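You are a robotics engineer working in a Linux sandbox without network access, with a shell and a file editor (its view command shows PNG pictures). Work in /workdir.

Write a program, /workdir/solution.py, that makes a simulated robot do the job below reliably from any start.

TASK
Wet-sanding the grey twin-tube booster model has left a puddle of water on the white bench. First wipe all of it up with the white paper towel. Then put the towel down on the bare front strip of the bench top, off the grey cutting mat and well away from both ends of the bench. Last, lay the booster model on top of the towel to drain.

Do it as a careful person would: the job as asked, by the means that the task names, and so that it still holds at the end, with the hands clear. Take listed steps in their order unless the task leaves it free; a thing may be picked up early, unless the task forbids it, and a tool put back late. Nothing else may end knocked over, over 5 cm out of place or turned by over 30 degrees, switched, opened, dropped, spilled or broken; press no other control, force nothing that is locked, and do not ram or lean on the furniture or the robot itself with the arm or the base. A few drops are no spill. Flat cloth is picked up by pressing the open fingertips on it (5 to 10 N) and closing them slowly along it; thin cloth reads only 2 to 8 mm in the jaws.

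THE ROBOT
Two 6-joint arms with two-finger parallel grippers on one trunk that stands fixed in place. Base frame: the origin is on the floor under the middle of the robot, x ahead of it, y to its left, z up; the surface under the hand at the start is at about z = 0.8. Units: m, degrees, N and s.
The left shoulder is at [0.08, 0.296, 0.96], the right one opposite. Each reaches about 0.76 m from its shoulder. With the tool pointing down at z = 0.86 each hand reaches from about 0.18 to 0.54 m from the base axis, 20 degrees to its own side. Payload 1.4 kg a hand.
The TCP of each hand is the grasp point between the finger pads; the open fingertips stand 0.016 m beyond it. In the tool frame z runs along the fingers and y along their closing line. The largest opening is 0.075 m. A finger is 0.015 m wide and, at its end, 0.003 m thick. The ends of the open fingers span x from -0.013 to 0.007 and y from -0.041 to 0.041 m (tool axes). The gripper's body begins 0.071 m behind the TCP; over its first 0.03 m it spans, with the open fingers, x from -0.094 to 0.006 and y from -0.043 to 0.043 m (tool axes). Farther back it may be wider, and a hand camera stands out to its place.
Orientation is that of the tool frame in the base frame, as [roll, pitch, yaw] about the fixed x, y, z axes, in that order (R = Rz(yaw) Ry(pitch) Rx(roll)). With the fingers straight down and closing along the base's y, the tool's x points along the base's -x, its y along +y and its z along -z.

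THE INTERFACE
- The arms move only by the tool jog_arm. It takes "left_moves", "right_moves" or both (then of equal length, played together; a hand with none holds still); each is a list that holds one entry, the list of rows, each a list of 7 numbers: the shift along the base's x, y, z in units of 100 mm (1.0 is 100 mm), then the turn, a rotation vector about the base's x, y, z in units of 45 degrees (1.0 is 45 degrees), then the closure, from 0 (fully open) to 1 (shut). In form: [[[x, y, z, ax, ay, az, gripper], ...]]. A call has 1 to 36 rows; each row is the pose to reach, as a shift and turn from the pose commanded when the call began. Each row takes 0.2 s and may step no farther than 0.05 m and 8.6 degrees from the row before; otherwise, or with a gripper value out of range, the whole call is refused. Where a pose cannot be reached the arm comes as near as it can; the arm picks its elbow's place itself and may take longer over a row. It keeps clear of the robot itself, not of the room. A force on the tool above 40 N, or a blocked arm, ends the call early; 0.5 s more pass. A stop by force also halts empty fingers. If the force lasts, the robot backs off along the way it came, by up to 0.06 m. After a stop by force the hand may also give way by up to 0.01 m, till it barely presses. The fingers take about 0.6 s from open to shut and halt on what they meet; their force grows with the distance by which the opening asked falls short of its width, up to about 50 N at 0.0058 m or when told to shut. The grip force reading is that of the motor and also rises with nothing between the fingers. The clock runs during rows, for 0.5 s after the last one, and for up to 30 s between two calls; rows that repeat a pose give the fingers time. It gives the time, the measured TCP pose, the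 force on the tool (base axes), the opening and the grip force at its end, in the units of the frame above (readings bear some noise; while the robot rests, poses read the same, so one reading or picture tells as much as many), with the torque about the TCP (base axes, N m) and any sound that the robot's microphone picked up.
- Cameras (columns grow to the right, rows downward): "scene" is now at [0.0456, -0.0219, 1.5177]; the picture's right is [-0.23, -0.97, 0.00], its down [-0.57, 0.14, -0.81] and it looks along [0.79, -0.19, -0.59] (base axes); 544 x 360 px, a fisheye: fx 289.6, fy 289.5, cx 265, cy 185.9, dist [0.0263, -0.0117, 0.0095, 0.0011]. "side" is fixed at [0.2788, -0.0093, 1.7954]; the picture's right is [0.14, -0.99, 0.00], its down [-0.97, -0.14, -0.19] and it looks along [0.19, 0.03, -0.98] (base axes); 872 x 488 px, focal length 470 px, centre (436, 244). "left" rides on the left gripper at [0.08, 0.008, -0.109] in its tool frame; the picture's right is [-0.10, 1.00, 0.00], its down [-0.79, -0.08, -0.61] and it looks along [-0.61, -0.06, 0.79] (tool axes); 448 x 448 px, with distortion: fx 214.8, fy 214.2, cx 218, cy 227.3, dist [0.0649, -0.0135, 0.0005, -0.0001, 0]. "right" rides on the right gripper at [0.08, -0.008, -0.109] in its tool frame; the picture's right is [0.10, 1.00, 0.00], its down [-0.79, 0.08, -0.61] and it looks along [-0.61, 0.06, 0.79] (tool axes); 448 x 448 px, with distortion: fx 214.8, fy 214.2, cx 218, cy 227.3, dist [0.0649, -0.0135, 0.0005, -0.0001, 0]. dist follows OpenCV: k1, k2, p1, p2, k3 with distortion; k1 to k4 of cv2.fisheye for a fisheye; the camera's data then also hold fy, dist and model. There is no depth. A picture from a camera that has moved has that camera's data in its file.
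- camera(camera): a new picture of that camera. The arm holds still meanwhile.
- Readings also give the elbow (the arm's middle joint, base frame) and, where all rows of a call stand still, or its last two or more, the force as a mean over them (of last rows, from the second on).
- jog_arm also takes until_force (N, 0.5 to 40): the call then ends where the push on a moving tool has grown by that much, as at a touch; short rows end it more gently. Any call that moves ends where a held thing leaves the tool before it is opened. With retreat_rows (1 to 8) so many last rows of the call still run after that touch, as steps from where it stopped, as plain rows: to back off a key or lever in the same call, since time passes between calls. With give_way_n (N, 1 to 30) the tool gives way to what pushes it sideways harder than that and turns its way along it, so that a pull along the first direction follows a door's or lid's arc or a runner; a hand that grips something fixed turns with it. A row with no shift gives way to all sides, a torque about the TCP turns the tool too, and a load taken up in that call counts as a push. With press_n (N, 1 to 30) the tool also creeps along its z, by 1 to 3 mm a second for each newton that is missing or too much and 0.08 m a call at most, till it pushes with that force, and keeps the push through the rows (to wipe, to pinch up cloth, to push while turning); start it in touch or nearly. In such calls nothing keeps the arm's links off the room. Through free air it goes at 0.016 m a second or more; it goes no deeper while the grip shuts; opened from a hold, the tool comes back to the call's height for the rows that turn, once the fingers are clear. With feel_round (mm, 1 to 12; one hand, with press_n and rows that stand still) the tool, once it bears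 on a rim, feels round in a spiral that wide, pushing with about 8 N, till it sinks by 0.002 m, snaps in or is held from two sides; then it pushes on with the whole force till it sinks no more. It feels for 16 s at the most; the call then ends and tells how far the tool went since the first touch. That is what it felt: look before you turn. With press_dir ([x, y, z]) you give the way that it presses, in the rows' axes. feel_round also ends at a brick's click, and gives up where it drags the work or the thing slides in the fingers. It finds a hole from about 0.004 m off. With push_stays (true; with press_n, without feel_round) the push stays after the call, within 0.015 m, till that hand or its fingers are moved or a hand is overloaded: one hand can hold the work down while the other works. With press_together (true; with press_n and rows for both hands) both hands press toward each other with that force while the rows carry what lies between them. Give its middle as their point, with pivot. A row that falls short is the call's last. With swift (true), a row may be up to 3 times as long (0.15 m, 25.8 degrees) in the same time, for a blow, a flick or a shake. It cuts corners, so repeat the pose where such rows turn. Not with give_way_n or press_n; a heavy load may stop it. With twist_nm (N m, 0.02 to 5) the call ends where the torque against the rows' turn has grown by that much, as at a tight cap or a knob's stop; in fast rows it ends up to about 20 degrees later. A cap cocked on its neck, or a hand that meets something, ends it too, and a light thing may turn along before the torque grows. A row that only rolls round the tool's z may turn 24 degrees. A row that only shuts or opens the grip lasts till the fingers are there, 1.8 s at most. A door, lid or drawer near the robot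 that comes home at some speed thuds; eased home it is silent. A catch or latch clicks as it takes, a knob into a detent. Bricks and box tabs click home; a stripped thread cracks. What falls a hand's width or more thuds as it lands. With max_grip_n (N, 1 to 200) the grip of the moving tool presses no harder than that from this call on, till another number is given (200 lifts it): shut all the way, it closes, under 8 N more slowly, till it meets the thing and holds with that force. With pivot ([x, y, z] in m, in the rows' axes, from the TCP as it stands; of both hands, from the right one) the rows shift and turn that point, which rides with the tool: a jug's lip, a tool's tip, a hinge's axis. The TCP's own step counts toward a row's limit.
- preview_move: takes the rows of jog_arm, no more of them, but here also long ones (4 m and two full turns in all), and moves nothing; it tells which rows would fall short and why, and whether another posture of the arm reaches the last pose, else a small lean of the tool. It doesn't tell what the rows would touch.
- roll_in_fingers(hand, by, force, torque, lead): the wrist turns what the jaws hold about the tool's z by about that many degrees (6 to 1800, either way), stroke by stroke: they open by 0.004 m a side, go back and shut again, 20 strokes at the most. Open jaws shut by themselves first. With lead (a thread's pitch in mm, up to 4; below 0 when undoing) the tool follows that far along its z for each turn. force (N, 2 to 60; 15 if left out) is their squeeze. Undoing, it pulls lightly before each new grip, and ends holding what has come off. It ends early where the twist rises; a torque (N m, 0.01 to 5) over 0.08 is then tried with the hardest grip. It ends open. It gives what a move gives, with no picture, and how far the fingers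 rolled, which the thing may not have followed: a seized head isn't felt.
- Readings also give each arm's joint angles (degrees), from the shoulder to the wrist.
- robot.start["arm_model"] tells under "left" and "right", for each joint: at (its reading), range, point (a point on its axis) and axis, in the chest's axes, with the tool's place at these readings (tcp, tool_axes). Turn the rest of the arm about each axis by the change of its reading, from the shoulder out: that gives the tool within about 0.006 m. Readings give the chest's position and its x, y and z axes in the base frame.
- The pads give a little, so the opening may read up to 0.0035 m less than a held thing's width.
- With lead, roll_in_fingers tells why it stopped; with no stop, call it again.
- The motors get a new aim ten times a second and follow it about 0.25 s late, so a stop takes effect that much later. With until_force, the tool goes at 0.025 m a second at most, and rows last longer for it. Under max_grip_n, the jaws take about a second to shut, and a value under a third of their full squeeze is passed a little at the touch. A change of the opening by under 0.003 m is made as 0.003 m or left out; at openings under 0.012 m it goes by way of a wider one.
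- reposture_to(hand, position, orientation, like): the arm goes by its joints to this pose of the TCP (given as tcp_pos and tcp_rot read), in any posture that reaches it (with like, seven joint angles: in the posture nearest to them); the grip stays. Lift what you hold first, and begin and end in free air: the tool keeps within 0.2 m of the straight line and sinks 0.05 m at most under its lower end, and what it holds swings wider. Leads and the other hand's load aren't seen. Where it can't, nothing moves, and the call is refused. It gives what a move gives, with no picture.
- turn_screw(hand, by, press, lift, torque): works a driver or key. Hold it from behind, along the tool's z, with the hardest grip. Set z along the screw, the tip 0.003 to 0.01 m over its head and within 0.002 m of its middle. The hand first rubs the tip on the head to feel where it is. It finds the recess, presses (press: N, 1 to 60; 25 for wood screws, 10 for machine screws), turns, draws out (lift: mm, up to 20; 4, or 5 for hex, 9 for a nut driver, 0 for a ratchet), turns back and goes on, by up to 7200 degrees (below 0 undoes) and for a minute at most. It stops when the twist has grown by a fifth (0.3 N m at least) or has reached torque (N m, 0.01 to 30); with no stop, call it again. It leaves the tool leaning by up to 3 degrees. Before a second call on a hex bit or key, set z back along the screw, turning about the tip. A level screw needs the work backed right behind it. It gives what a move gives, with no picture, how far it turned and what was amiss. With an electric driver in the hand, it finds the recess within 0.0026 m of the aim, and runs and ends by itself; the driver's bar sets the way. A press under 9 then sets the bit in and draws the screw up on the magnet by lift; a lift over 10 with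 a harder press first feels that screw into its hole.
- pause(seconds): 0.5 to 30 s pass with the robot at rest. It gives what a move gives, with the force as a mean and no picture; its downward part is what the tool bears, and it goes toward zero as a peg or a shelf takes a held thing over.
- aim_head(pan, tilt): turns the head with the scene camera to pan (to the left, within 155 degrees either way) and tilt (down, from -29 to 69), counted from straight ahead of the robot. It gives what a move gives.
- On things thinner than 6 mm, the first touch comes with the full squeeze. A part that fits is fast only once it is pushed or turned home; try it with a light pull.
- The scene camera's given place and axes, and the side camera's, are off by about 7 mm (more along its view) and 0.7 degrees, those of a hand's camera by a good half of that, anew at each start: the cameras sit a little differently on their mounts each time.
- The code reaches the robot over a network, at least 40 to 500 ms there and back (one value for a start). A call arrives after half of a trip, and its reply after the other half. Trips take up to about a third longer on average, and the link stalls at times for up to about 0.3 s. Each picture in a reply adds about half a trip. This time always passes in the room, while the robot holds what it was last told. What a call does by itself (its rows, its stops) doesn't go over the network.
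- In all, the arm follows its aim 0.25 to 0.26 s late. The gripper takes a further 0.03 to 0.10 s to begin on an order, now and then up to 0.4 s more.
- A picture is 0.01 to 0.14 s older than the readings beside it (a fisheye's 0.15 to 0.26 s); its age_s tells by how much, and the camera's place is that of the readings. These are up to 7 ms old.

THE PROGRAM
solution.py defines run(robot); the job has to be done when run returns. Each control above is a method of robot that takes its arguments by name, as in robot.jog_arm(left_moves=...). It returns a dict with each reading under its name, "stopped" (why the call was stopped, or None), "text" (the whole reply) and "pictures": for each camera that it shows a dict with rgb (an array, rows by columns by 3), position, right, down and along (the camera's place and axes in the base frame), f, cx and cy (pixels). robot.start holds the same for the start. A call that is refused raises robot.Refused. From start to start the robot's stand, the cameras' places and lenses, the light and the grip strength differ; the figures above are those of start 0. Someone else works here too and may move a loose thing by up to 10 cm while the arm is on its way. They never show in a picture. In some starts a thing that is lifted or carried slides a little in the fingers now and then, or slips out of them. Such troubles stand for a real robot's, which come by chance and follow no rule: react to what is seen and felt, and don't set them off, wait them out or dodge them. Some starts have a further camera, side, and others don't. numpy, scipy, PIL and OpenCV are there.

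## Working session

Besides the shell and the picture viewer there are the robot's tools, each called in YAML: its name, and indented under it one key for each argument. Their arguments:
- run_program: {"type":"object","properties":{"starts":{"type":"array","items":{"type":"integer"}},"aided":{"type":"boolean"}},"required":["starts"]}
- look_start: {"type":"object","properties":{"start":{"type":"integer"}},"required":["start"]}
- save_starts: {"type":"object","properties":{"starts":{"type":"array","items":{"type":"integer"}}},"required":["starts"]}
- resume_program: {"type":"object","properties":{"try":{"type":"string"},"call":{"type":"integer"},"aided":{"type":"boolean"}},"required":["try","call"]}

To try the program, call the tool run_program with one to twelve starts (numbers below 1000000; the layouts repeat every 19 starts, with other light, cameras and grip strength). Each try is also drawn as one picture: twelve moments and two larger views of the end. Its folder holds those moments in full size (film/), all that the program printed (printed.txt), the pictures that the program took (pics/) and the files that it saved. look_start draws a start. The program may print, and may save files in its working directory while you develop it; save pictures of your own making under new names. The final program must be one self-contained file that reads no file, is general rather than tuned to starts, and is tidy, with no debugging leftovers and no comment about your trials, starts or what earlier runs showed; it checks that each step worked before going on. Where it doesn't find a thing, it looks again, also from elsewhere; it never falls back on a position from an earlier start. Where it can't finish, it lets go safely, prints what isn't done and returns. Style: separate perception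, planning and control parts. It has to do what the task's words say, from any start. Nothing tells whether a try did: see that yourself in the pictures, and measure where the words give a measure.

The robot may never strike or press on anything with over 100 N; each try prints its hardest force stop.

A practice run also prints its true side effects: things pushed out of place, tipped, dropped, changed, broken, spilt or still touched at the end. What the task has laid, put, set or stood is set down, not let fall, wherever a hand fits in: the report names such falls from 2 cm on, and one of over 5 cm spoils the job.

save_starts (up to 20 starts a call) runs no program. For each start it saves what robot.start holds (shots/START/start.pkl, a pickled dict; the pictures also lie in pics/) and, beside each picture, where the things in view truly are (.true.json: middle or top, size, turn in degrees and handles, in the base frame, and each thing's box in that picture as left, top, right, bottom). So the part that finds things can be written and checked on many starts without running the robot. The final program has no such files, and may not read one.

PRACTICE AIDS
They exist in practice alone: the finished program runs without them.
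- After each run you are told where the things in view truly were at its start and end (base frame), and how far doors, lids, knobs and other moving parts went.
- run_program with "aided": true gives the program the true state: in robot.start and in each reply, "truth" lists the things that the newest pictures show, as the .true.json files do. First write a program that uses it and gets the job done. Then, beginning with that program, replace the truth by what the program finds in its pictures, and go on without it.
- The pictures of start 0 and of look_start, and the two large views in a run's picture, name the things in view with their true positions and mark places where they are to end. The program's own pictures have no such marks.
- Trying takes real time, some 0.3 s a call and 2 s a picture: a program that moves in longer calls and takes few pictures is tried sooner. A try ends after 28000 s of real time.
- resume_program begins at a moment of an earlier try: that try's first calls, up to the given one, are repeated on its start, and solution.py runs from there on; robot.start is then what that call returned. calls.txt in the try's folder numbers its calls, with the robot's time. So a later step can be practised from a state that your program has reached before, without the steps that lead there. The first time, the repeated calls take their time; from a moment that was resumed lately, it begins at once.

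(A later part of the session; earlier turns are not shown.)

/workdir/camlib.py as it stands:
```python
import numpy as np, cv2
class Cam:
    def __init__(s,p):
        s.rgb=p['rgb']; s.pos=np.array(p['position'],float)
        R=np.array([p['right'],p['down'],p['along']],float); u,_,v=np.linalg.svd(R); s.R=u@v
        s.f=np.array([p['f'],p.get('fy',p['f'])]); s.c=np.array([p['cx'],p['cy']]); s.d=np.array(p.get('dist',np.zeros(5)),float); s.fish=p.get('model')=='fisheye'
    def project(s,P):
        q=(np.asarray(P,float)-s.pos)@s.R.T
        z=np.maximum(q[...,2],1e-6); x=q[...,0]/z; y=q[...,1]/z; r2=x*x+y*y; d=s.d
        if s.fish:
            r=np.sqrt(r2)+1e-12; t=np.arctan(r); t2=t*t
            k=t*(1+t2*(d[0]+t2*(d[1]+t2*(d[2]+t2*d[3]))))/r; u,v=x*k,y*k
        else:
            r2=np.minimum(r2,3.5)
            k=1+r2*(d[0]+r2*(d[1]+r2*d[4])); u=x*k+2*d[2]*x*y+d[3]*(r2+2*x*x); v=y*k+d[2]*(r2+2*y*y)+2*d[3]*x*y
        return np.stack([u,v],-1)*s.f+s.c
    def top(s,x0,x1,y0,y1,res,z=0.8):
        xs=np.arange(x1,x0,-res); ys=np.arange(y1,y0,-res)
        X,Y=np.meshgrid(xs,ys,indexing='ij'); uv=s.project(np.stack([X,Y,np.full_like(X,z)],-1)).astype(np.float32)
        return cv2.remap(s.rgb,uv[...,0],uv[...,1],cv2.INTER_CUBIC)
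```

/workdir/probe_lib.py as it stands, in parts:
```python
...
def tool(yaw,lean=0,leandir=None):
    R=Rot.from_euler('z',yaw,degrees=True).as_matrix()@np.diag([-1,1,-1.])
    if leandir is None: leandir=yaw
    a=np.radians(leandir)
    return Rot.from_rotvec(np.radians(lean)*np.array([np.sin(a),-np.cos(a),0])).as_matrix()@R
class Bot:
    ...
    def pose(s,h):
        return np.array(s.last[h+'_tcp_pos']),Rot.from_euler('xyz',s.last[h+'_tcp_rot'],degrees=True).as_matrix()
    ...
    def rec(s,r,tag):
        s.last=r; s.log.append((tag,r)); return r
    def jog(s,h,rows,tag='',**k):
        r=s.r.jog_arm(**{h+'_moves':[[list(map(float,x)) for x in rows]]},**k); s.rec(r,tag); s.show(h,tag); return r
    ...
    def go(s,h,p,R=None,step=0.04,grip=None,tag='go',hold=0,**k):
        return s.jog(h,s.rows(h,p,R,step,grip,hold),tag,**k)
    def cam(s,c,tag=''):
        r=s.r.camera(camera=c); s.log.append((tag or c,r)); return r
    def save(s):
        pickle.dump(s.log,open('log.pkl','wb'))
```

run_program:
  starts: [2]
  aided: true

```text
start 2: the program ran to its end; ended at 32 s after 20 calls; force stops 0; side effects: paper towel is still touched; paper towel was laid on the spill, not wiped over it; picture: runs/003_start2/film.png
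truly, at the start (base frame, m): paper towel middle [0.61, -0.11, 0.802], its own corners [[0.475, -0.196, 0.803], [0.754, -0.179, 0.803], [0.745, -0.024, 0.802], [0.466, -0.041, 0.803]], 100% lying open; bench front top [0.345, 0.0, 0.8], turned -90.0 degrees; twin booster model middle [0.603, 0.097, 0.818], turned -126.0 degrees; display base middle [0.58, -0.275, 0.81], turned -90.0 degrees; curled sandpaper middle [0.66, 0.073, 0.804], its own corners [[0.66, 0.102, 0.802], [0.634, 0.062, 0.802], [0.661, 0.045, 0.802], [0.687, 0.085, 0.802]], 100% lying open; unpainted model wing middle [0.55, 0.425, 0.802], turned -95.0 degrees; black clamp handle middle [0.625, 0.355, 0.807], turned to -0.0 degrees (shut 0.0, open 40.0); cutting mat middle [0.672, 0.051, 0.801], turned -90.0 degrees
truly, at the end (base frame, m): paper towel middle [0.373, -0.114, 0.967], its own corners [[0.306, -0.147, 1.007], [0.406, -0.143, 0.84], [0.352, -0.078, 0.841], [0.302, -0.115, 1.006]], 20% lying open; bench front top [0.345, 0.0, 0.8], turned -90.0 degrees; twin booster model middle [0.603, 0.097, 0.818], turned -126.0 degrees; stirring stick middle [0.515, 0.52, 0.801], turned -87.0 degrees; unpainted model wing middle [0.55, 0.425, 0.802], turned -95.0 degrees; display base middle [0.58, -0.275, 0.81], turned -90.0 degrees; coarse sanding stick middle [0.575, 0.57, 0.804], turned -93.0 degrees; paint shaker cord middle [0.466, 0.754, 0.807]; paint shaker plug middle [0.35, 0.853, 0.88], turned 0.0 degrees; black clamp handle middle [0.625, 0.355, 0.807], turned to -0.0 degrees (shut 0.0, open 40.0); wide brush middle [0.593, -0.366, 0.804], turned 1.0 degrees; spring clamp middle [0.637, 0.367, 0.807], turned -52.0 degrees; curled sandpaper middle [0.661, 0.074, 0.804], its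 own corners [[0.66, 0.102, 0.802], [0.634, 0.062, 0.802], [0.661, 0.045, 0.802], [0.687, 0.085, 0.802]], 100% lying open; cutting mat middle [0.673, 0.051, 0.801], turned -90.0 degrees
truly, parts that move: black clamp handle turns from 0 (shut) to 40 (open) degrees: -0 at the start, -0 to -0 on the way, -0 at the end; booth fan switch turns from -13 (shut) to 13 (open) degrees: -13 at the start, -13 to -13 on the way, -13 at the end
51
left_grip_force: 0.1
left_joint angles: [-33.0, 1.3, 0.0, 99.3, 79.4, 90.5, -32.8]
left_elbow: [0.0819, 0.3139, 1.2239]
right_tcp_pos: [0.5112, -0.1153, 0.8355]
right_tcp_rot: [-179.8, 14.7, -176.9]
right_ft_force: [-2.2, -1.2, -0.1]
right_torque: [0.01, -0.01, 0.0]
right_opening: 0.053
right_grip_force: 0.0
right_joint angles: [22.3, 50.3, 0.0, 64.7, 51.2, 95.0, 18.7]
right_elbow: [0.2661, -0.2149, 1.1291]
right joints allow a turn about the tool's z of: [100.0, -140.0]
chest position: [-0.0, 0.0001, 0.96]
chest axes: [[1.0, 0.0, 0.0], [0.0, 1.0, 0.0], [0.0, 0.0, 1.0]]
head pan, tilt: [0.0, 52.0]
stopped in row 3 (right hand): the force on the tool changed by as much as was asked; the commanded pose now lies on the row's line, as far along as the tool got
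press right t 11.1 p [0.515, -0.115, 0.8302] r [-179.8, 15.3, -176.9] F [0.6, 0.7, 1.3] op 0.053 gf 0.0 stop None
mean force: [-3.14, -1.0, 1.33]
right_torque: [0.03, 0.07, -0.02]
right_opening: 0.053
right_grip_force: 0.0
right_joint angles: [22.3, 50.8, 0.0, 65.0, 49.7, 95.2, 18.6]
right_elbow: [0.268, -0.215, 1.127]
right joints allow a turn about the tool's z of: [100.0, -140.0]
chest position: [-0.0, 0.0001, 0.96]
chest axes: [[1.0, 0.0, 0.0], [0.0, 1.0, 0.0], [0.0, 0.0, 1.0]]
head pan, tilt: [0.0, 52.0]
pinch right t 21.3 p [0.5169, -0.1113, 0.822] r [178.9, 15.9, -177.0] F [2.0, 2.2, 9.9] op 0.0017 gf 11.2 stop None
pinched {'centre': [0.606, -0.113, 0.805], 'top_z': 0.822, 'own_corners': [[0.467, -0.17, 0.802], [0.745, -0.181, 0.803], [0.737, -0.026, 0.802], [0.463, -0.075, 0.804]], 'lies_open': 0.9}
go right t 24.0 p [0.5107, -0.1175, 0.8332] r [-178.7, 13.4, -177.1] F [-6.3, -2.1, -0.7] op 0.0017 gf 11.2 stop None
lift {'centre': [0.599, -0.117, 0.806], 'top_z': 0.826, 'own_corners': [[0.462, -0.177, 0.802], [0.74, -0.18, 0.803], [0.727, -0.026, 0.802], [0.455, -0.085, 0.803]], 'lies_open': 0.9}
go right t 27.5 p [0.4206, -0.1092, 0.9365] r [-179.6, 14.5, -176.9] F [8.4, 3.8, 1.1] op 0.0017 gf 11.2 stop None
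lift2 {'centre': [0.481, -0.121, 0.852], 'top_z': 0.926, 'own_corners': [[0.37, -0.144, 0.873], [0.584, -0.203, 0.803], [0.599, -0.049, 0.802], [0.366, -0.113, 0.877]], 'lies_open': 0.58}
go right t 31.1 p [0.3529, -0.109, 1.0718] r [179.5, 16.0, -176.9] F [1.6, -0.8, -0.6] op 0.0017 gf 11.9 stop None
lift3 {'centre': [0.374, -0.115, 0.967], 'top_z': 1.061, 'own_corners': [[0.305, -0.146, 1.006], [0.412, -0.147, 0.841], [0.351, -0.078, 0.841], [0.302, -0.114, 1.006]], 'lies_open': 0.21}
```

```bash
cd /workdir; head -c 1800 runs/003_start2/printed.txt | grep -v '^left_\|^right_\|^chest'; cat > mont.py <<'E'
import sys,glob
from PIL import Image, ImageDraw
# usage: mont.py out cols width files...
out,cols,w=sys.argv[1],int(sys.argv[2]),int(sys.argv[3]); fs=sys.argv[4:]
ims=[]
for f in fs:
    im=Image.open(f).convert('RGB'); im=im.resize((w,int(im.height*w/im.width)),Image.BICUBIC); ImageDraw.Draw(im).text((3,3),f[-28:],fill=(255,0,0)); ims.append(im)
rows=[ims[i:i+cols] for i in range(0,len(ims),cols)]
H=sum(max(i.height for i in r) for r in rows); W=Image.new('RGB',(w*cols,H)); y=0
for r in rows:
    for k,i in enumerate(r): W.paste(i,(k*w,y))
    y+=max(i.height for i in r)
W.save(out)
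E
ls runs/003_start2/pics/*.png; python3 mont.py view/a.png 4 440 $(ls runs/003_start2/pics/*right.png | tail -4) $(ls runs/003_start2/pics/*side.png | tail -4) $(ls runs/003_start2/pics/*scene.png | tail -2)
```

```text
go left t 2.3 p [0.2482, 0.452, 0.9975] r [179.7, -0.3, -179.8] F [-2.0, -2.9, 0.2] op 0.0751 gf 0.2 stop None
go right t 6.1 p [0.5081, -0.1137, 0.9056] r [179.5, 15.4, -177.0] F [-11.3, -5.1, -2.6] op 0.053 gf 0.0 stop None
go right t 7.8 p [0.5138, -0.1142, 0.8437] r [179.8, 15.5, -176.9] F [3.8, 1.9, 2.1] op 0.053 gf 0.0 stop None
go right t 9.3 p [0.5112, -0.1153, 0.8355] r [-179.8, 14.7, -176.9] F [-2.2, -1.2, -0.1] op 0.053 gf 0.0 stop stopped in row 3 (right hand): the force on the tool changed by as much as was asked; the commanded pose now lies on the row's line, as far along as the tool got
clock: 9.3
right joints allow a turn about the tool's z of: [100.0, -140.0]
head pan, tilt: [0.0, 52.0]
stopped in row 3 (right hand): the force on the tool changed by as much as was asked; the commanded pose now lies on the row's line, as far along as the tool got
press right t 11.1 p [0.515, -0.115, 0.8302] r [-179.8, 15.3, -176.9] F [0.6, 0.7, 1.3] op 0.053 gf 0.0 stop None
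mean force: [-3.14, -1.0, 1.33]
runs/003_start2/pics/000_left.png
runs/003_start2/pics/000_right.png
runs/003_start2/pics/000_scene.png
runs/003_start2/pics/000_side.png
runs/003_start2/pics/005_right.png
runs/003_start2/pics/010_right.png
runs/003_start2/pics/013_right.png
runs/003_start2/pics/014_side.png
runs/003_start2/pics/016_right.png
runs/003_start2/pics/017_side.png
runs/003_start2/pics/020_side.png
runs/003_start2/pics/021_scene.png
runs/003_start2/pics/023_side.png
runs/003_start2/pics/024_scene.png
```

View /workdir/view/a.png

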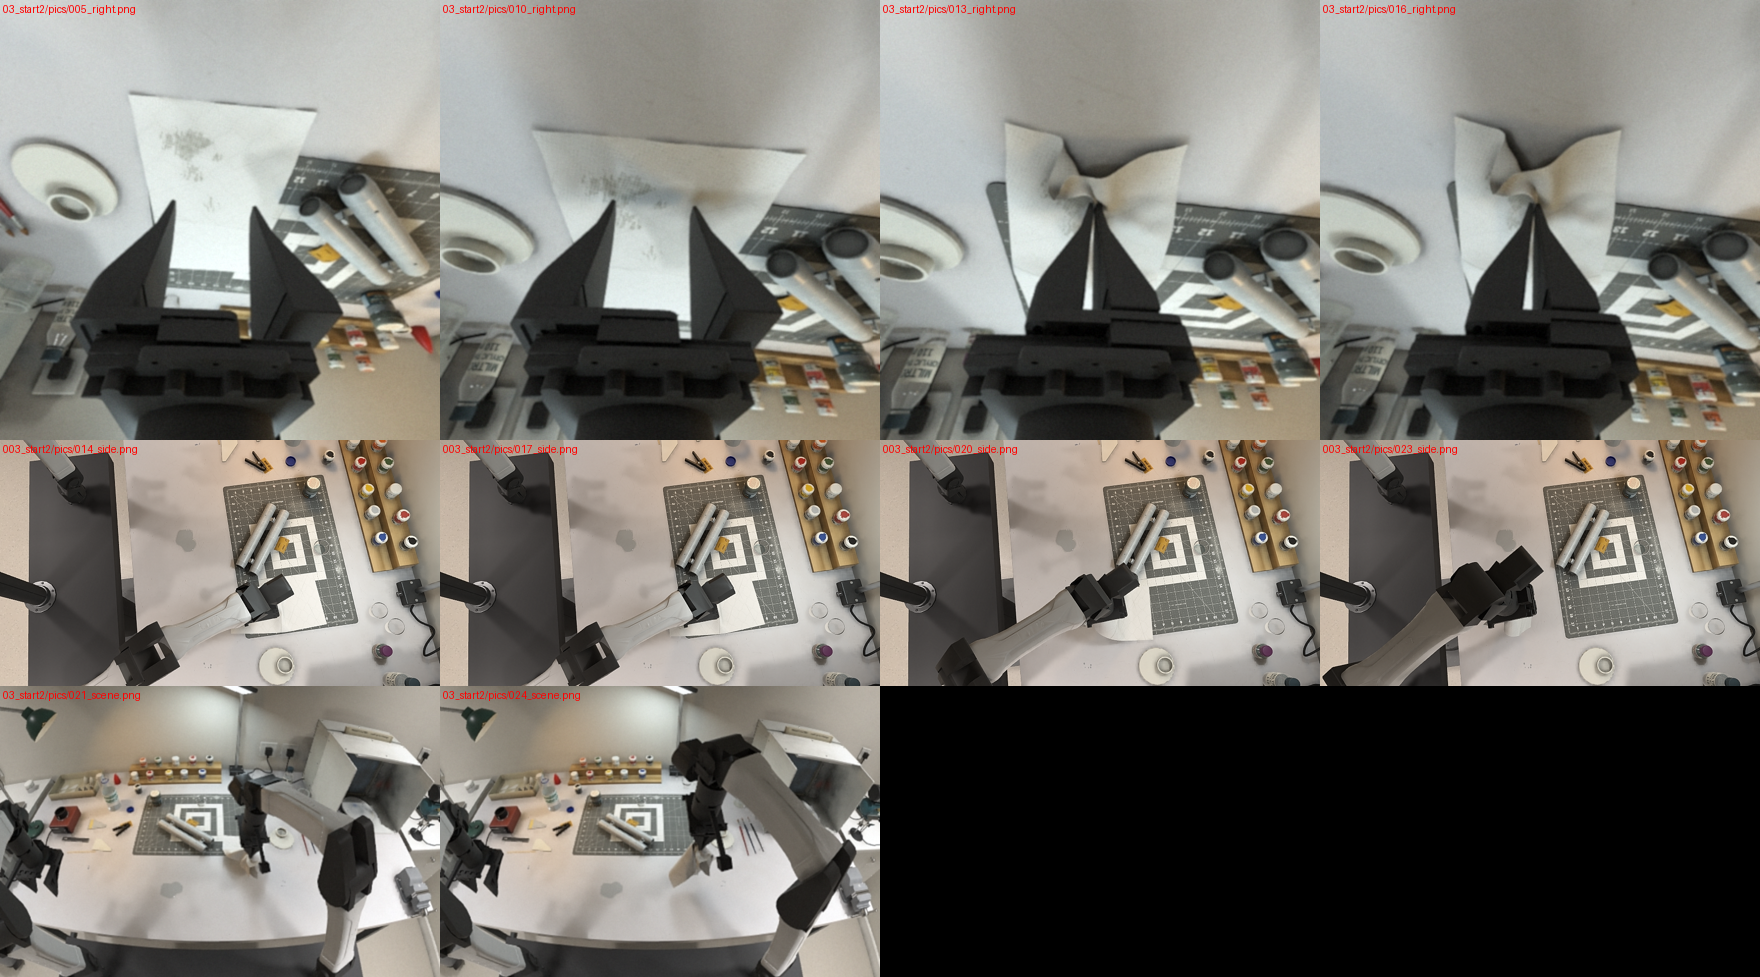

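```bash
cd /workdir; cat >> probe_lib.py <<'E'
def truth(r,n):
    for t in r.get('truth',[]):
        if t['name']==n: return {k:v for k,v in t.items() if k not in('box','corners','name')}
E
cat probe_lib.py > solution.py; cat >> solution.py <<'E'
def run(robot):
    b=Bot(robot); b.grip['right']=1
    b.rec(robot.pause(seconds=0.5),'p')
    def snap(tag):
        r=b.cam('side'); print(tag,truth(r,'paper towel'), [t['name'] for t in r['truth'] if 'spill' in t['name'] or 'pud' in t['name']])
    R=tool(70,25)
    b.go('right',[0.35,0.2,1.05],R,step=0.03); snap('over')
    b.go('right',[0.35,0.2,0.95],R,step=0.02); snap('touch')
    b.go('right',[0.35,0.14,0.87],R,step=0.02); snap('touch')
    b.go('right',[0.35,-0.15,0.85],tool(80,10),step=0.03); snap('dragged'); b.cam('scene')
    b.save()
E
```

```text
(no output)
```

resume_program:
  try: "003_start2"
  call: 20
  aided: true

```text
start 2: the program ran to its end; ended at 45 s after 10 calls; force stops 0; side effects: paper towel is still touched; picture: runs/004_start2/film.png
truly, at the start (base frame, m): paper towel middle [0.61, -0.11, 0.802], its own corners [[0.475, -0.196, 0.803], [0.754, -0.179, 0.803], [0.745, -0.024, 0.802], [0.466, -0.041, 0.803]], 100% lying open; bench front top [0.345, 0.0, 0.8], turned -90.0 degrees; twin booster model middle [0.603, 0.097, 0.818], turned -126.0 degrees; display base middle [0.58, -0.275, 0.81], turned -90.0 degrees; curled sandpaper middle [0.66, 0.073, 0.804], its own corners [[0.66, 0.102, 0.802], [0.634, 0.062, 0.802], [0.661, 0.045, 0.802], [0.687, 0.085, 0.802]], 100% lying open; unpainted model wing middle [0.55, 0.425, 0.802], turned -95.0 degrees; black clamp handle middle [0.625, 0.355, 0.807], turned to -0.0 degrees (shut 0.0, open 40.0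); cutting mat middle [0.672, 0.051, 0.801], turned -90.0 degrees
truly, at the end (base frame, m): paper towel middle [0.35, -0.065, 0.807], its own corners [[0.381, -0.125, 0.802], [0.397, 0.047, 0.8], [0.301, 0.03, 0.8], [0.329, -0.178, 0.8]], 37% lying open; bench front top [0.345, 0.0, 0.8], turned -90.0 degrees; twin booster model middle [0.603, 0.097, 0.818], turned -126.0 degrees; display base middle [0.58, -0.275, 0.81], turned -90.0 degrees; wide brush middle [0.593, -0.366, 0.804], turned 1.0 degrees; stirring stick middle [0.515, 0.52, 0.801], turned -87.0 degrees; round brush middle [0.601, -0.394, 0.804], turned 4.0 degrees; unpainted model wing middle [0.55, 0.425, 0.802], turned -95.0 degrees; fine brush middle [0.61, -0.427, 0.804], turned 7.0 degrees; cutting mat middle [0.673, 0.051, 0.801], turned -90.0 degrees; curled sandpaper middle [0.661, 0.074, 0.804], its own corners [[0.66, 0.102, 0.802], [0.634, 0.062, 0.802], [0.661, 0.045, 0.802], [0.687, 0.085, 0.802]], 100% lying open; coarse sanding stick middle [0.575, 0.57, 0.804], turned -93.0 degrees; paint shaker cord middle [0.466, 0.754, 0.807]; paint shaker plug middle [0.35, 0.853, 0.88], turned 0.0 degrees; black clamp handle middle [0.625, 0.355, 0.807], turned to -0.0 degrees (shut 0.0, open 40.0); spring clamp middle [0.637, 0.367, 0.807], turned -52.0 degrees
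truly, parts that move: black clamp handle turns from 0 (shut) to 40 (open) degrees: -0 at the start, -0 to -0 on the way, -0 at the end; booth fan switch turns from -13 (shut) to 13 (open) degrees: -13 at the start, -13 to -13 on the way, -13 at the end
go right t 35.4 p [0.3511, 0.0412, 1.0681] r [177.7, 23.8, -145.9] F [-0.3, -1.5, -0.9] op 0.0017 gf 10.9 stop None
over {'centre': [0.374, 0.04, 0.96], 'top_z': 1.053, 'own_corners': [[0.332, -0.013, 0.992], [0.42, 0.021, 0.837], [0.343, 0.064, 0.832], [0.309, 0.01, 0.998]], 'lies_open': 0.18} []
go right t 37.9 p [0.3506, 0.1228, 1.0064] r [179.5, 25.0, -127.9] F [-1.7, -3.1, -2.4] op 0.0017 gf 11.0 stop None
touch {'centre': [0.36, 0.113, 0.899], 'top_z': 0.988, 'own_corners': [[0.341, 0.063, 0.925], [0.409, 0.081, 0.802], [0.297, 0.119, 0.8], [0.308, 0.079, 0.938]], 'lies_open': 0.16} []
go right t 40.6 p [0.3434, 0.1308, 0.8734] r [-179.7, 22.2, -110.0] F [-1.0, -1.7, 1.7] op 0.0017 gf 11.1 stop None
touch {'centre': [0.368, 0.124, 0.817], 'top_z': 0.857, 'own_corners': [[0.36, 0.067, 0.803], [0.409, 0.081, 0.8], [0.297, 0.12, 0.8], [0.323, 0.081, 0.8]], 'lies_open': 0.28} []
go right t 44.0 p [0.3505, -0.1492, 0.8396] r [179.2, 9.6, -99.6] F [5.3, 4.1, -2.2] op 0.0017 gf 11.2 stop None
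dragged {'centre': [0.35, -0.065, 0.807], 'top_z': 0.827, 'own_corners': [[0.381, -0.125, 0.802], [0.397, 0.047, 0.8], [0.301, 0.03, 0.8], [0.329, -0.178, 0.8]], 'lies_open': 0.37} []
```

```bash
cd /workdir; python3 mont.py view/a.png 3 580 $(ls runs/004_start2/pics/*side.png | tail -4) $(ls runs/004_start2/pics/*scene.png | tail -1); python3 -c "
import pickle
L=pickle.load(open('runs/004_start2/log.pkl','rb'))
print(L[1][1]['text'][-500:])"
```

```text
.22, -0.07]
right_opening: 0.0017
right_grip_force: 10.9
right_joint angles: [49.6, 36.6, 0.0, 35.2, 84.6, 94.0, 14.3]
right_elbow: [0.1749, -0.1651, 1.1719]
right hand out of reach, approached as far as the arm can: row 6 (row 6: joint 4 at its end (1 is at the shoulder); short by 0.02 m and 4.0 degrees)
right joints allow a turn about the tool's z of: [100.0, -130.0]
chest position: [-0.0, 0.0001, 0.96]
chest axes: [[1.0, 0.0, 0.0], [0.0, 1.0, 0.0], [0.0, 0.0, 1.0]]
head pan, tilt: [0.0, 52.0]
```

View /workdir/view/a.png

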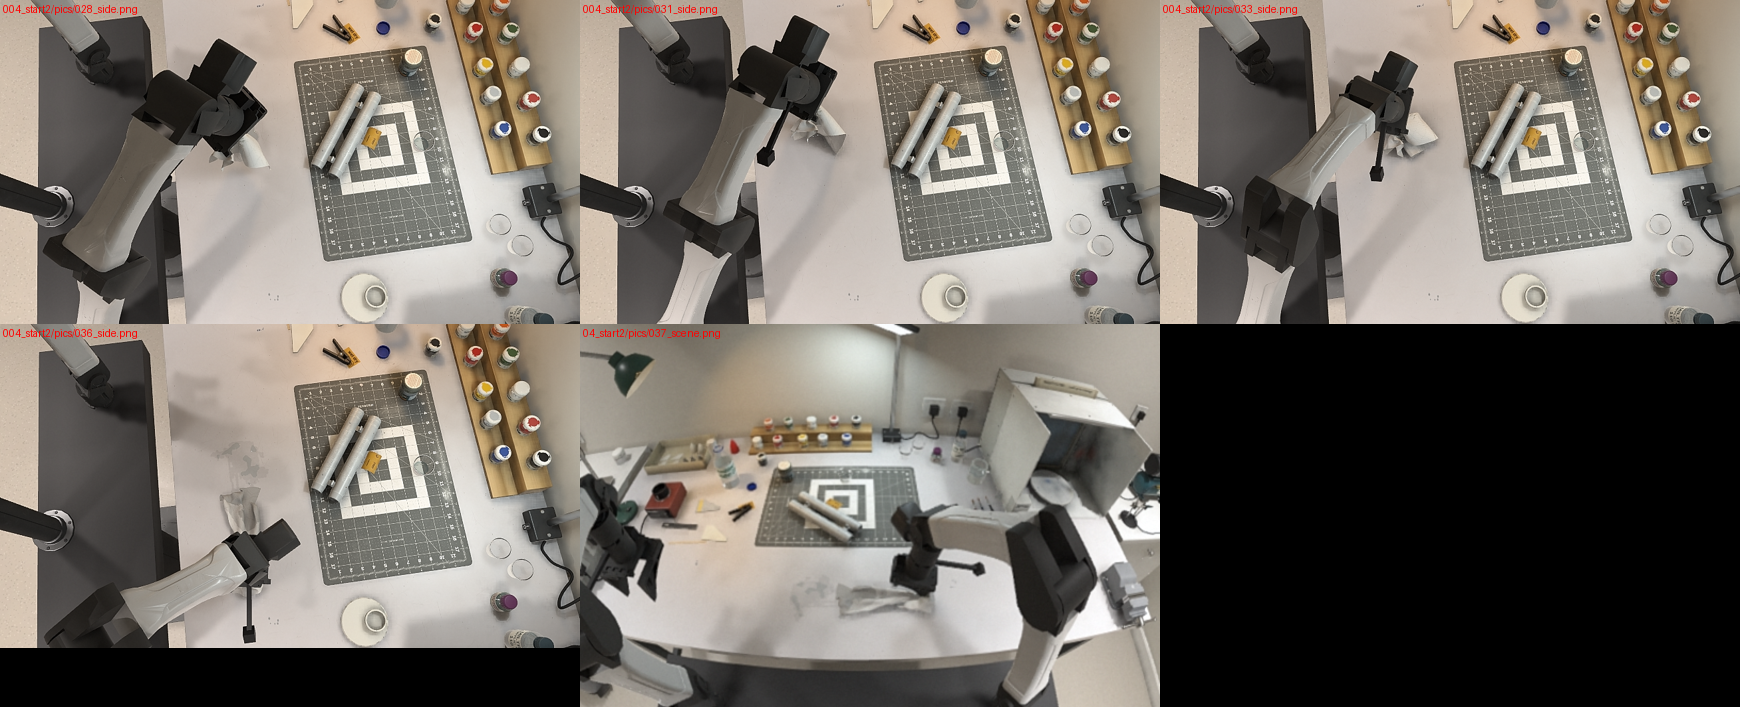

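```bash
cd /workdir; python3 -c "
from PIL import Image
a=Image.open('runs/004_start2/pics/036_side.png').crop((270,140,470,380)).resize((800,960),Image.BICUBIC)
b=Image.open('runs/004_start2/pics/037_scene.png').crop((170,200,370,310)).resize((800,440),Image.BICUBIC)
W=Image.new('RGB',(1600,960));W.paste(a,(0,0));W.paste(b,(800,0));W.save('view/a.png')"
```

```text
(no output)
```

View /workdir/view/a.png

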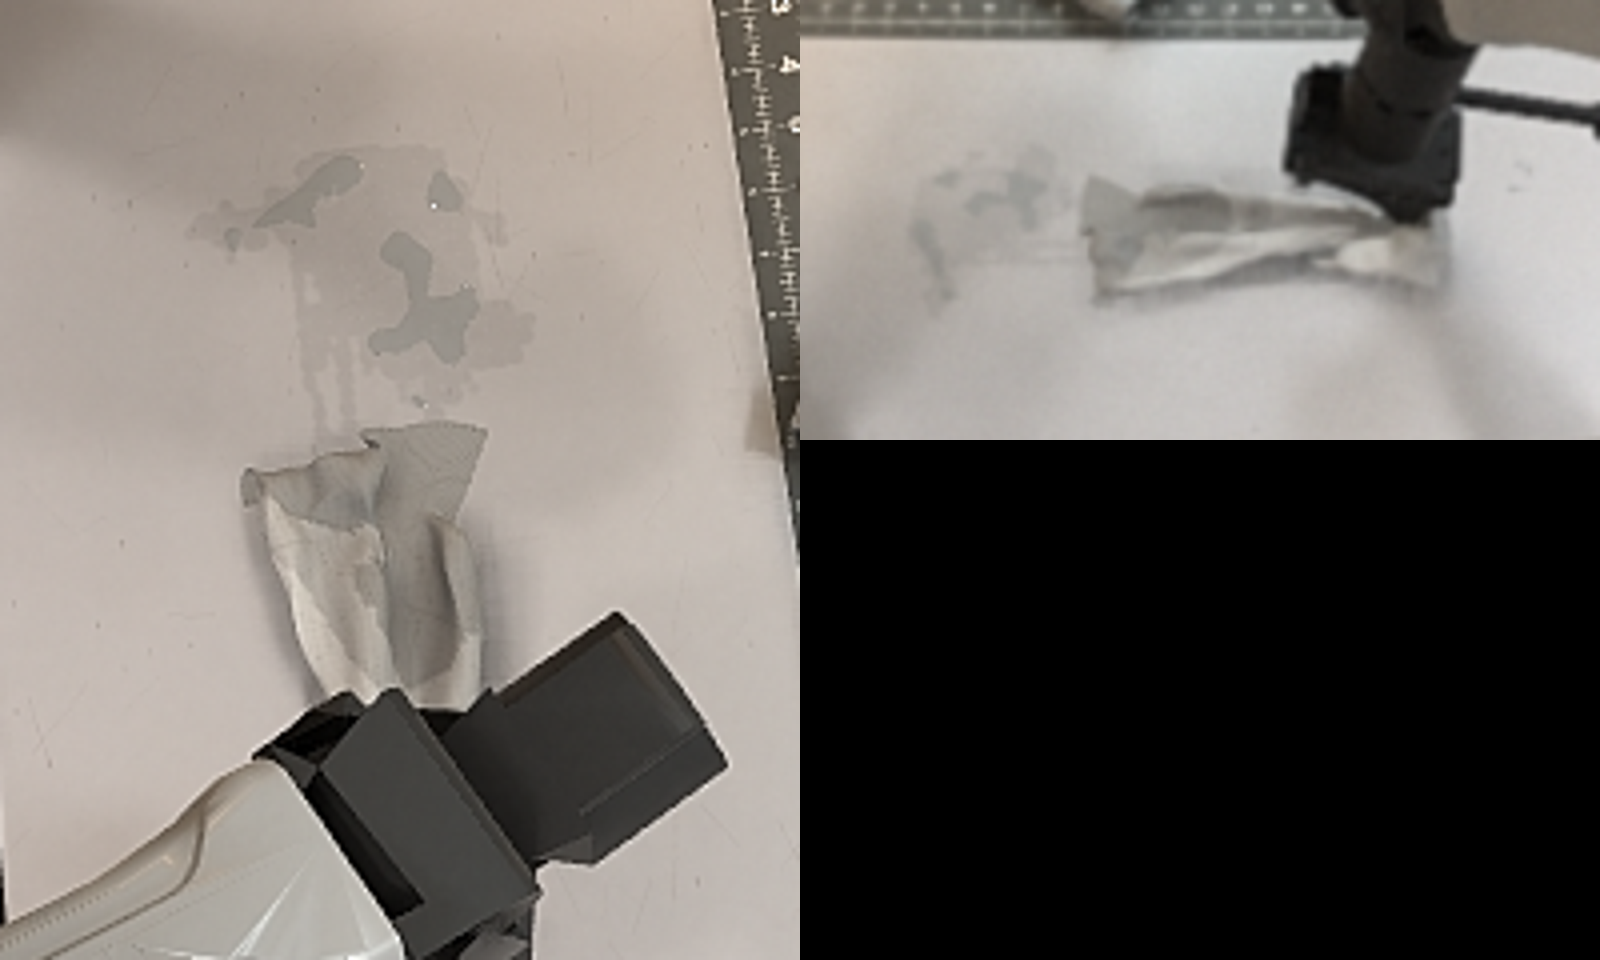

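```bash
cd /workdir; cat >> probe_lib.py <<'E'
def path_rows(b,h,way,step,g):
    """way: list of (p,R); rows relative to the present pose"""
    p0,R0=b.pose(h); pp,RR=p0,R0; rows=[]
    for p,R in way:
        p=np.array(p,float); w=Rot.from_matrix(R@RR.T).as_rotvec()
        n=int(max(1,np.ceil(np.linalg.norm(p-pp)/step),np.ceil(np.degrees(np.linalg.norm(w))/6)))
        for k in range(1,n+1):
            rows.append(np.r_[(pp+(p-pp)*k/n-p0)*10,Rot.from_matrix(Rot.from_rotvec(w*k/n).as_matrix()@RR@R0.T).as_rotvec(degrees=True)/45,g])
        pp,RR=p,R
    return rows
E
cat probe_lib.py > solution.py; cat >> solution.py <<'E'
def run(robot):
    b=Bot(robot); h='left'
    b.go('right',[0.25,-0.45,1.0],tool(0))
    r=robot.aim_head(pan=0,tilt=52); b.rec(r,'head')
    t=truth(robot.start,'paper towel'); c=np.array(t['own_corners'])
    near=(c[0]+c[3])/2; far=(c[1]+c[2])/2; u=(far-near)/np.linalg.norm(far-near)
    p=near+u*0.022
    # lean about the closing line only
    R=tool(-25,30)
    def snap(tag):
        r=b.cam('side'); print(tag,truth(r,'paper towel'))
    b.go(h,p+[0,0,0.10],R,grip=0.5)
    b.go(h,p+[0,0,0.03],R);b.go(h,p+[0,0,0.025],R);b.cam(h)
    b.jog(h,[[0,0,0,0,0,0,0.5]]*8,'press',press_n=7,press_dir=[0,0,-1])
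    b.jog(h,[[0,0,0,0,0,0,g] for g in np.linspace(0.5,1,10)]+[[0,0,0,0,0,0,1]]*1,'pinch',press_n=7,press_dir=[0,0,-1]); b.grip[h]=1
    b.cam(h);snap('pinched')
    p1=b.pose(h)[0]
    b.go(h,p1+[0,0,0.04],R,step=0.02)
    b.go(h,[0.30,p1[1],0.835],tool(-10,10),step=0.02); snap('pulled')
    b.jog(h,path_rows(b,h,[([0.28,p1[1]+0.05,0.832],tool(-40,5)),([0.33,0.11,0.83],tool(-80,0))],0.015,1)); snap('turned')
    b.jog(h,[[0,0,0,0,0,0,1]]*5,'press',press_n=4,press_dir=[0,0,-1])
    for y in [0.22,0.33,0.44,0.52]:
        q=b.pose(h)[0]
        b.jog(h,path_rows(b,h,[([0.35,y,q[2]],tool(-80 if y<0.4 else -70,0))],0.004,1),'wipe',press_n=4,press_dir=[0,0,-1]); snap('wipe')
    b.cam('scene')
    robot.pause(seconds=30); snap('30s'); b.cam('scene')
    b.save()
E
```

```text
(no output)
```

run_program:
  starts: [9]
  aided: true

```text
start 9: the program ran to its end; ended at 82 s after 28 calls; force stops 0; side effects: paper towel is still touched; picture: runs/005_start9/film.png
truly, at the start (base frame, m): paper towel middle [0.61, -0.06, 0.802], its own corners [[0.475, -0.146, 0.803], [0.754, -0.129, 0.803], [0.745, 0.026, 0.802], [0.466, 0.009, 0.803]], 100% lying open; bench front top [0.345, 0.05, 0.8], turned -90.0 degrees; twin booster model middle [0.603, 0.146, 0.818], turned -126.0 degrees; unpainted model wing middle [0.55, 0.475, 0.802], turned -95.0 degrees; black clamp handle middle [0.625, 0.405, 0.807], turned to -0.0 degrees (shut 0.0, open 40.0); spring clamp middle [0.637, 0.417, 0.807], turned -52.0 degrees; flat sandpaper middle [0.656, 0.401, 0.8], its own corners [[0.629, 0.416, 0.8], [0.651, 0.371, 0.8], [0.682, 0.386, 0.8], [0.66, 0.431, 0.8]], 100% lying open; stirring stick middle [0.515, 0.57, 0.801], turned -87.0 degrees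; display base middle [0.58, -0.225, 0.81], turned -90.0 degrees; curled sandpaper middle [0.66, 0.123, 0.804], its own corners [[0.66, 0.152, 0.802], [0.634, 0.112, 0.802], [0.661, 0.094, 0.802], [0.687, 0.135, 0.802]], 100% lying open; cutting mat middle [0.672, 0.101, 0.801], turned -90.0 degrees
truly, at the end (base frame, m): paper towel middle [0.357, 0.413, 0.803], its own corners [[0.297, 0.482, 0.8], [0.345, 0.272, 0.803], [0.422, 0.291, 0.8], [0.344, 0.536, 0.8]], 45% lying open; bench front top [0.345, 0.05, 0.8], turned -90.0 degrees; twin booster model middle [0.604, 0.146, 0.818], turned -126.0 degrees; stirring stick middle [0.515, 0.57, 0.801], turned -87.0 degrees; unpainted model wing middle [0.55, 0.475, 0.802], turned -95.0 degrees; coarse sanding stick middle [0.575, 0.62, 0.804], turned -93.0 degrees; shaker switch middle [0.598, 0.666, 0.832], turned to -13.0 degrees (shut -13.0, open 13.0); black clamp handle middle [0.625, 0.405, 0.807], turned to -0.0 degrees (shut 0.0, open 40.0); paint shaker cord middle [0.466, 0.804, 0.807]; spring clamp middle [0.637, 0.417, 0.807], turned -52.0 degrees; primed model wing middle [0.665, 0.54, 0.802], turned -82.0 degrees; masking tape strip middle [0.661, 0.57, 0.805], turned -82.0 degrees; vice jaw middle [0.282, -0.74, 0.85], slid to 0.0 (shut 0.0, open 0.08); vice screw bar middle [0.195, -0.74, 0.846], turned to 0.0 degrees (shut 0.0, open 200.0); flat sandpaper middle [0.656, 0.401, 0.8], its own corners [[0.629, 0.416, 0.8], [0.651, 0.371, 0.8], [0.682, 0.386, 0.8], [0.66, 0.431, 0.8]], 100% lying open; paint shaker middle [0.665, 0.7, 0.829], turned -90.0 degrees
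truly, parts that move: black clamp handle turns from 0 (shut) to 40 (open) degrees: -0 at the start, -0 to -0 on the way, -0 at the end; vice jaw slides from 0 (shut) to 80 (open) mm: 0 at the start, 0 to 0 on the way, 0 at the end; vice screw bar turns from 0 (shut) to 200 (open) degrees: 0 at the start, 0 to 0 on the way, 0 at the end; booth fan switch turns from -13 (shut) to 13 (open) degrees: -13 at the start, -13 to -13 on the way, -13 at the end; booth light switch turns from -13 (shut) to 13 (open) degrees: -13 at the start, -13 to -13 on the way, -13 at the end; shaker switch turns from -13 (shut) to 13 (open) degrees: -13 at the start, -13 to -13 on the way, -13 at the end; shaker jar holder turns from -50 (shut) to 50 (open) degrees: 0 at the start, 0 to 0 on the way, 0 at the end
.6] op 0.0378 gf 0.0 stop None
pinch left t 18.3 p [0.5025, -0.076, 0.8164] r [-179.2, 33.7, 155.3] F [-4.4, 3.3, 9.1] op 0.0018 gf 13.6 stop None
pinched {'centre': [0.605, -0.066, 0.805], 'top_z': 0.818, 'own_corners': [[0.476, -0.132, 0.809], [0.751, -0.122, 0.803], [0.728, 0.032, 0.802], [0.462, -0.04, 0.811]], 'lies_open': 0.92}
go left t 19.6 p [0.492, -0.066, 0.8192] r [178.5, 26.3, 154.2] F [-5.6, 5.3, 0.7] op 0.0018 gf 13.3 stop None
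go left t 22.1 p [0.2995, -0.0743, 0.8238] r [179.5, 9.0, 169.4] F [4.9, -6.8, -0.8] op 0.0018 gf 13.2 stop None
pulled {'centre': [0.402, -0.064, 0.804], 'top_z': 0.82, 'own_corners': [[0.27, -0.128, 0.806], [0.547, -0.125, 0.803], [0.529, 0.029, 0.802], [0.26, -0.031, 0.82]], 'lies_open': 0.92}
 left t 25.8 p [0.3259, 0.1102, 0.8323] r [-179.1, -0.6, 100.8] F [4.6, -3.4, -1.2] op 0.0018 gf 12.8 stop None
turned {'centre': [0.384, 0.032, 0.805], 'top_z': 0.829, 'own_corners': [[0.264, 0.117, 0.804], [0.402, -0.124, 0.801], [0.526, -0.032, 0.804], [0.342, 0.173, 0.81]], 'lies_open': 0.91}
press left t 27.4 p [0.3278, 0.1082, 0.8255] r [180.0, 0.5, 100.5] F [0.3, -0.2, 2.0] op 0.0018 gf 13.4 stop None
wipe left t 33.8 p [0.3598, 0.2076, 0.8144] r [178.5, 2.1, 99.5] F [1.6, -4.9, 7.7] op 0.0018 gf 14.0 stop None
wipe {'centre': [0.381, 0.109, 0.804], 'top_z': 0.823, 'own_corners': [[0.298, 0.204, 0.804], [0.351, -0.042, 0.801], [0.497, 0.01, 0.8], [0.359, 0.228, 0.8]], 'lies_open': 0.74}
wipe left t 40.6 p [0.3564, 0.3351, 0.8142] r [178.6, -0.2, 100.0] F [-0.5, -3.4, 6.5] op 0.0018 gf 13.0 stop None
wipe {'centre': [0.378, 0.231, 0.803], 'top_z': 0.818, 'own_corners': [[0.308, 0.305, 0.8], [0.374, 0.087, 0.801], [0.461, 0.121, 0.8], [0.362, 0.353, 0.8]], 'lies_open': 0.49}
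wipe left t 46.6 p [0.3402, 0.4438, 0.8148] r [-178.3, -1.2, 109.7] F [-2.1, -3.9, 8.7] op 0.0018 gf 13.5 stop None
wipe {'centre': [0.363, 0.34, 0.803], 'top_z': 0.818, 'own_corners': [[0.299, 0.404, 0.8], [0.362, 0.198, 0.803], [0.437, 0.223, 0.8], [0.341, 0.461, 0.8]], 'lies_open': 0.45}
wipe left t 51.3 p [0.3427, 0.5186, 0.8158] r [-178.0, -0.7, 110.5] F [-2.9, -5.1, 5.3] op 0.0018 gf 13.4 stop None
wipe {'centre': [0.357, 0.412, 0.803], 'top_z': 0.818, 'own_corners': [[0.297, 0.481, 0.8], [0.345, 0.271, 0.803], [0.422, 0.29, 0.8], [0.344, 0.535, 0.8]], 'lies_open': 0.45}
30s {'centre': [0.357, 0.413, 0.803], 'top_z': 0.818, 'own_corners': [[0.297, 0.482, 0.8], [0.345, 0.272, 0.803], [0.422, 0.291, 0.8], [0.344, 0.536, 0.8]], 'lies_open': 0.45}
```

```bash
cd /workdir; cat > tops.py <<'E'
import sys,pickle,numpy as np,cv2
from camlib import *
from PIL import Image
# tops.py run cam cols x0 x1 y0 y1 res [idx...]
run,cam,cols=sys.argv[1],sys.argv[2],int(sys.argv[3]); x0,x1,y0,y1,res=map(float,sys.argv[4:9])
import glob,json
fs=sorted(glob.glob(f'runs/{run}/pics/*_{cam}.png'))
if len(sys.argv)>9: fs=[fs[int(i)] for i in sys.argv[9:]]
ims=[]
for f in fs:
    p=json.load(open(f[:-4]+'.json')); p['rgb']=np.array(Image.open(f).convert('RGB'))
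    a=Cam(p).top(x0,x1,y0,y1,res).copy(); cv2.putText(a,f.split('/')[-1],(3,12),0,0.45,(255,0,0)); ims.append(a)
while len(ims)%cols: ims.append(ims[0]*0)
Image.fromarray(np.vstack([np.hstack(ims[i:i+cols]) for i in range(0,len(ims),cols)])).save('view/a.png')
E
python3 tops.py 005_start9 side 2 0.18 0.6 -0.2 0.55 0.001 1 2 3 4 5 6 7 8
```

```text
(no output)
```

View /workdir/view/a.png

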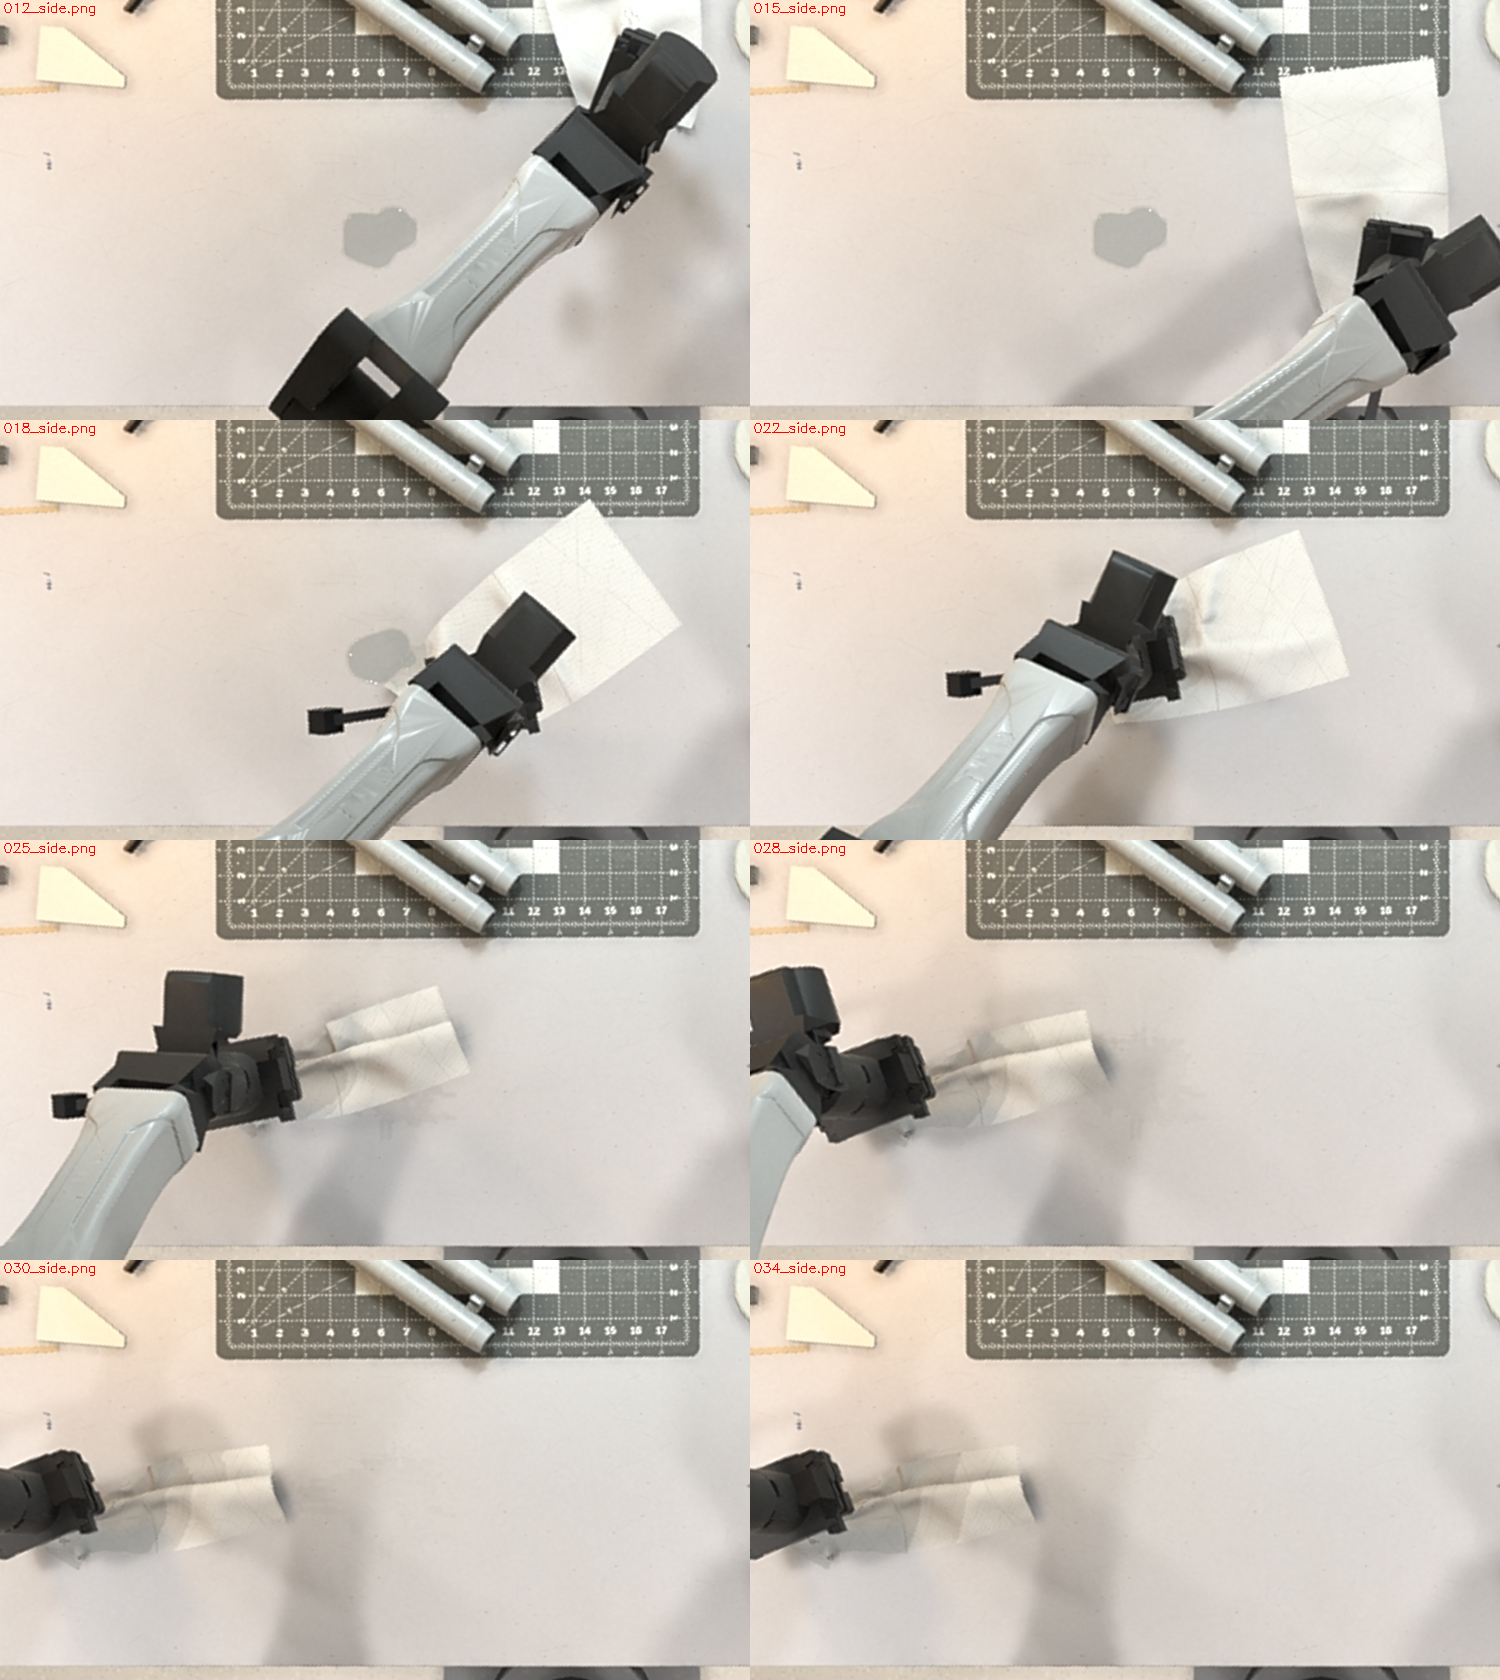

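```bash
cd /workdir; cat probe_lib.py > solution.py; cat >> solution.py <<'E'
def run(robot):
    b=Bot(robot); h='left'
    b.go('right',[0.25,-0.45,1.0],tool(0))
    r=robot.aim_head(pan=0,tilt=52); b.rec(r,'head')
    t=truth(robot.start,'paper towel'); c=np.array(t['own_corners'])
    near=(c[0]+c[3])/2; far=(c[1]+c[2])/2; u=(far-near)/np.linalg.norm(far-near)
    p=near+u*0.012
    R=tool(3,30)
    P=dict(press_n=8,press_dir=[0,0,-1])
    def snap(tag):
        r=b.cam('side'); print(tag,truth(r,'paper towel'), b.last['left_torque'])
    b.go(h,p+[0,0,0.10],R,grip=0)
    b.go(h,p+[0,0,0.03],R);b.go(h,p+[0,0,0.025],R)
    b.jog(h,[[0,0,0,0,0,0,0]]*15,'press',**P);b.cam(h)
    q=b.pose(h)[0]
    b.jog(h,path_rows(b,h,[([0.33,q[1],q[2]],tool(3,15))],0.008,0),'pull',**P); snap('pulled')
    q=b.pose(h)[0]
    b.jog(h,path_rows(b,h,[([0.29,q[1]+0.03,q[2]],tool(-20,10)),([0.29,q[1]+0.09,q[2]],tool(-50,5)),([0.335,0.11,q[2]],tool(-85,0))],0.008,0),'turn',**P); snap('turned');b.cam(h)
    for y in [0.22,0.33,0.44,0.52]:
        q=b.pose(h)[0]
        b.jog(h,path_rows(b,h,[([0.35,y,q[2]],tool(-88 if y<0.4 else -80,0))],0.004,0),'wipe',**P); snap('wipe')
    b.go(h,[0.3,0.5,1.0],tool(0))
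    b.cam('scene');snap('end')
    b.save()
E
```

```text
(no output)
```

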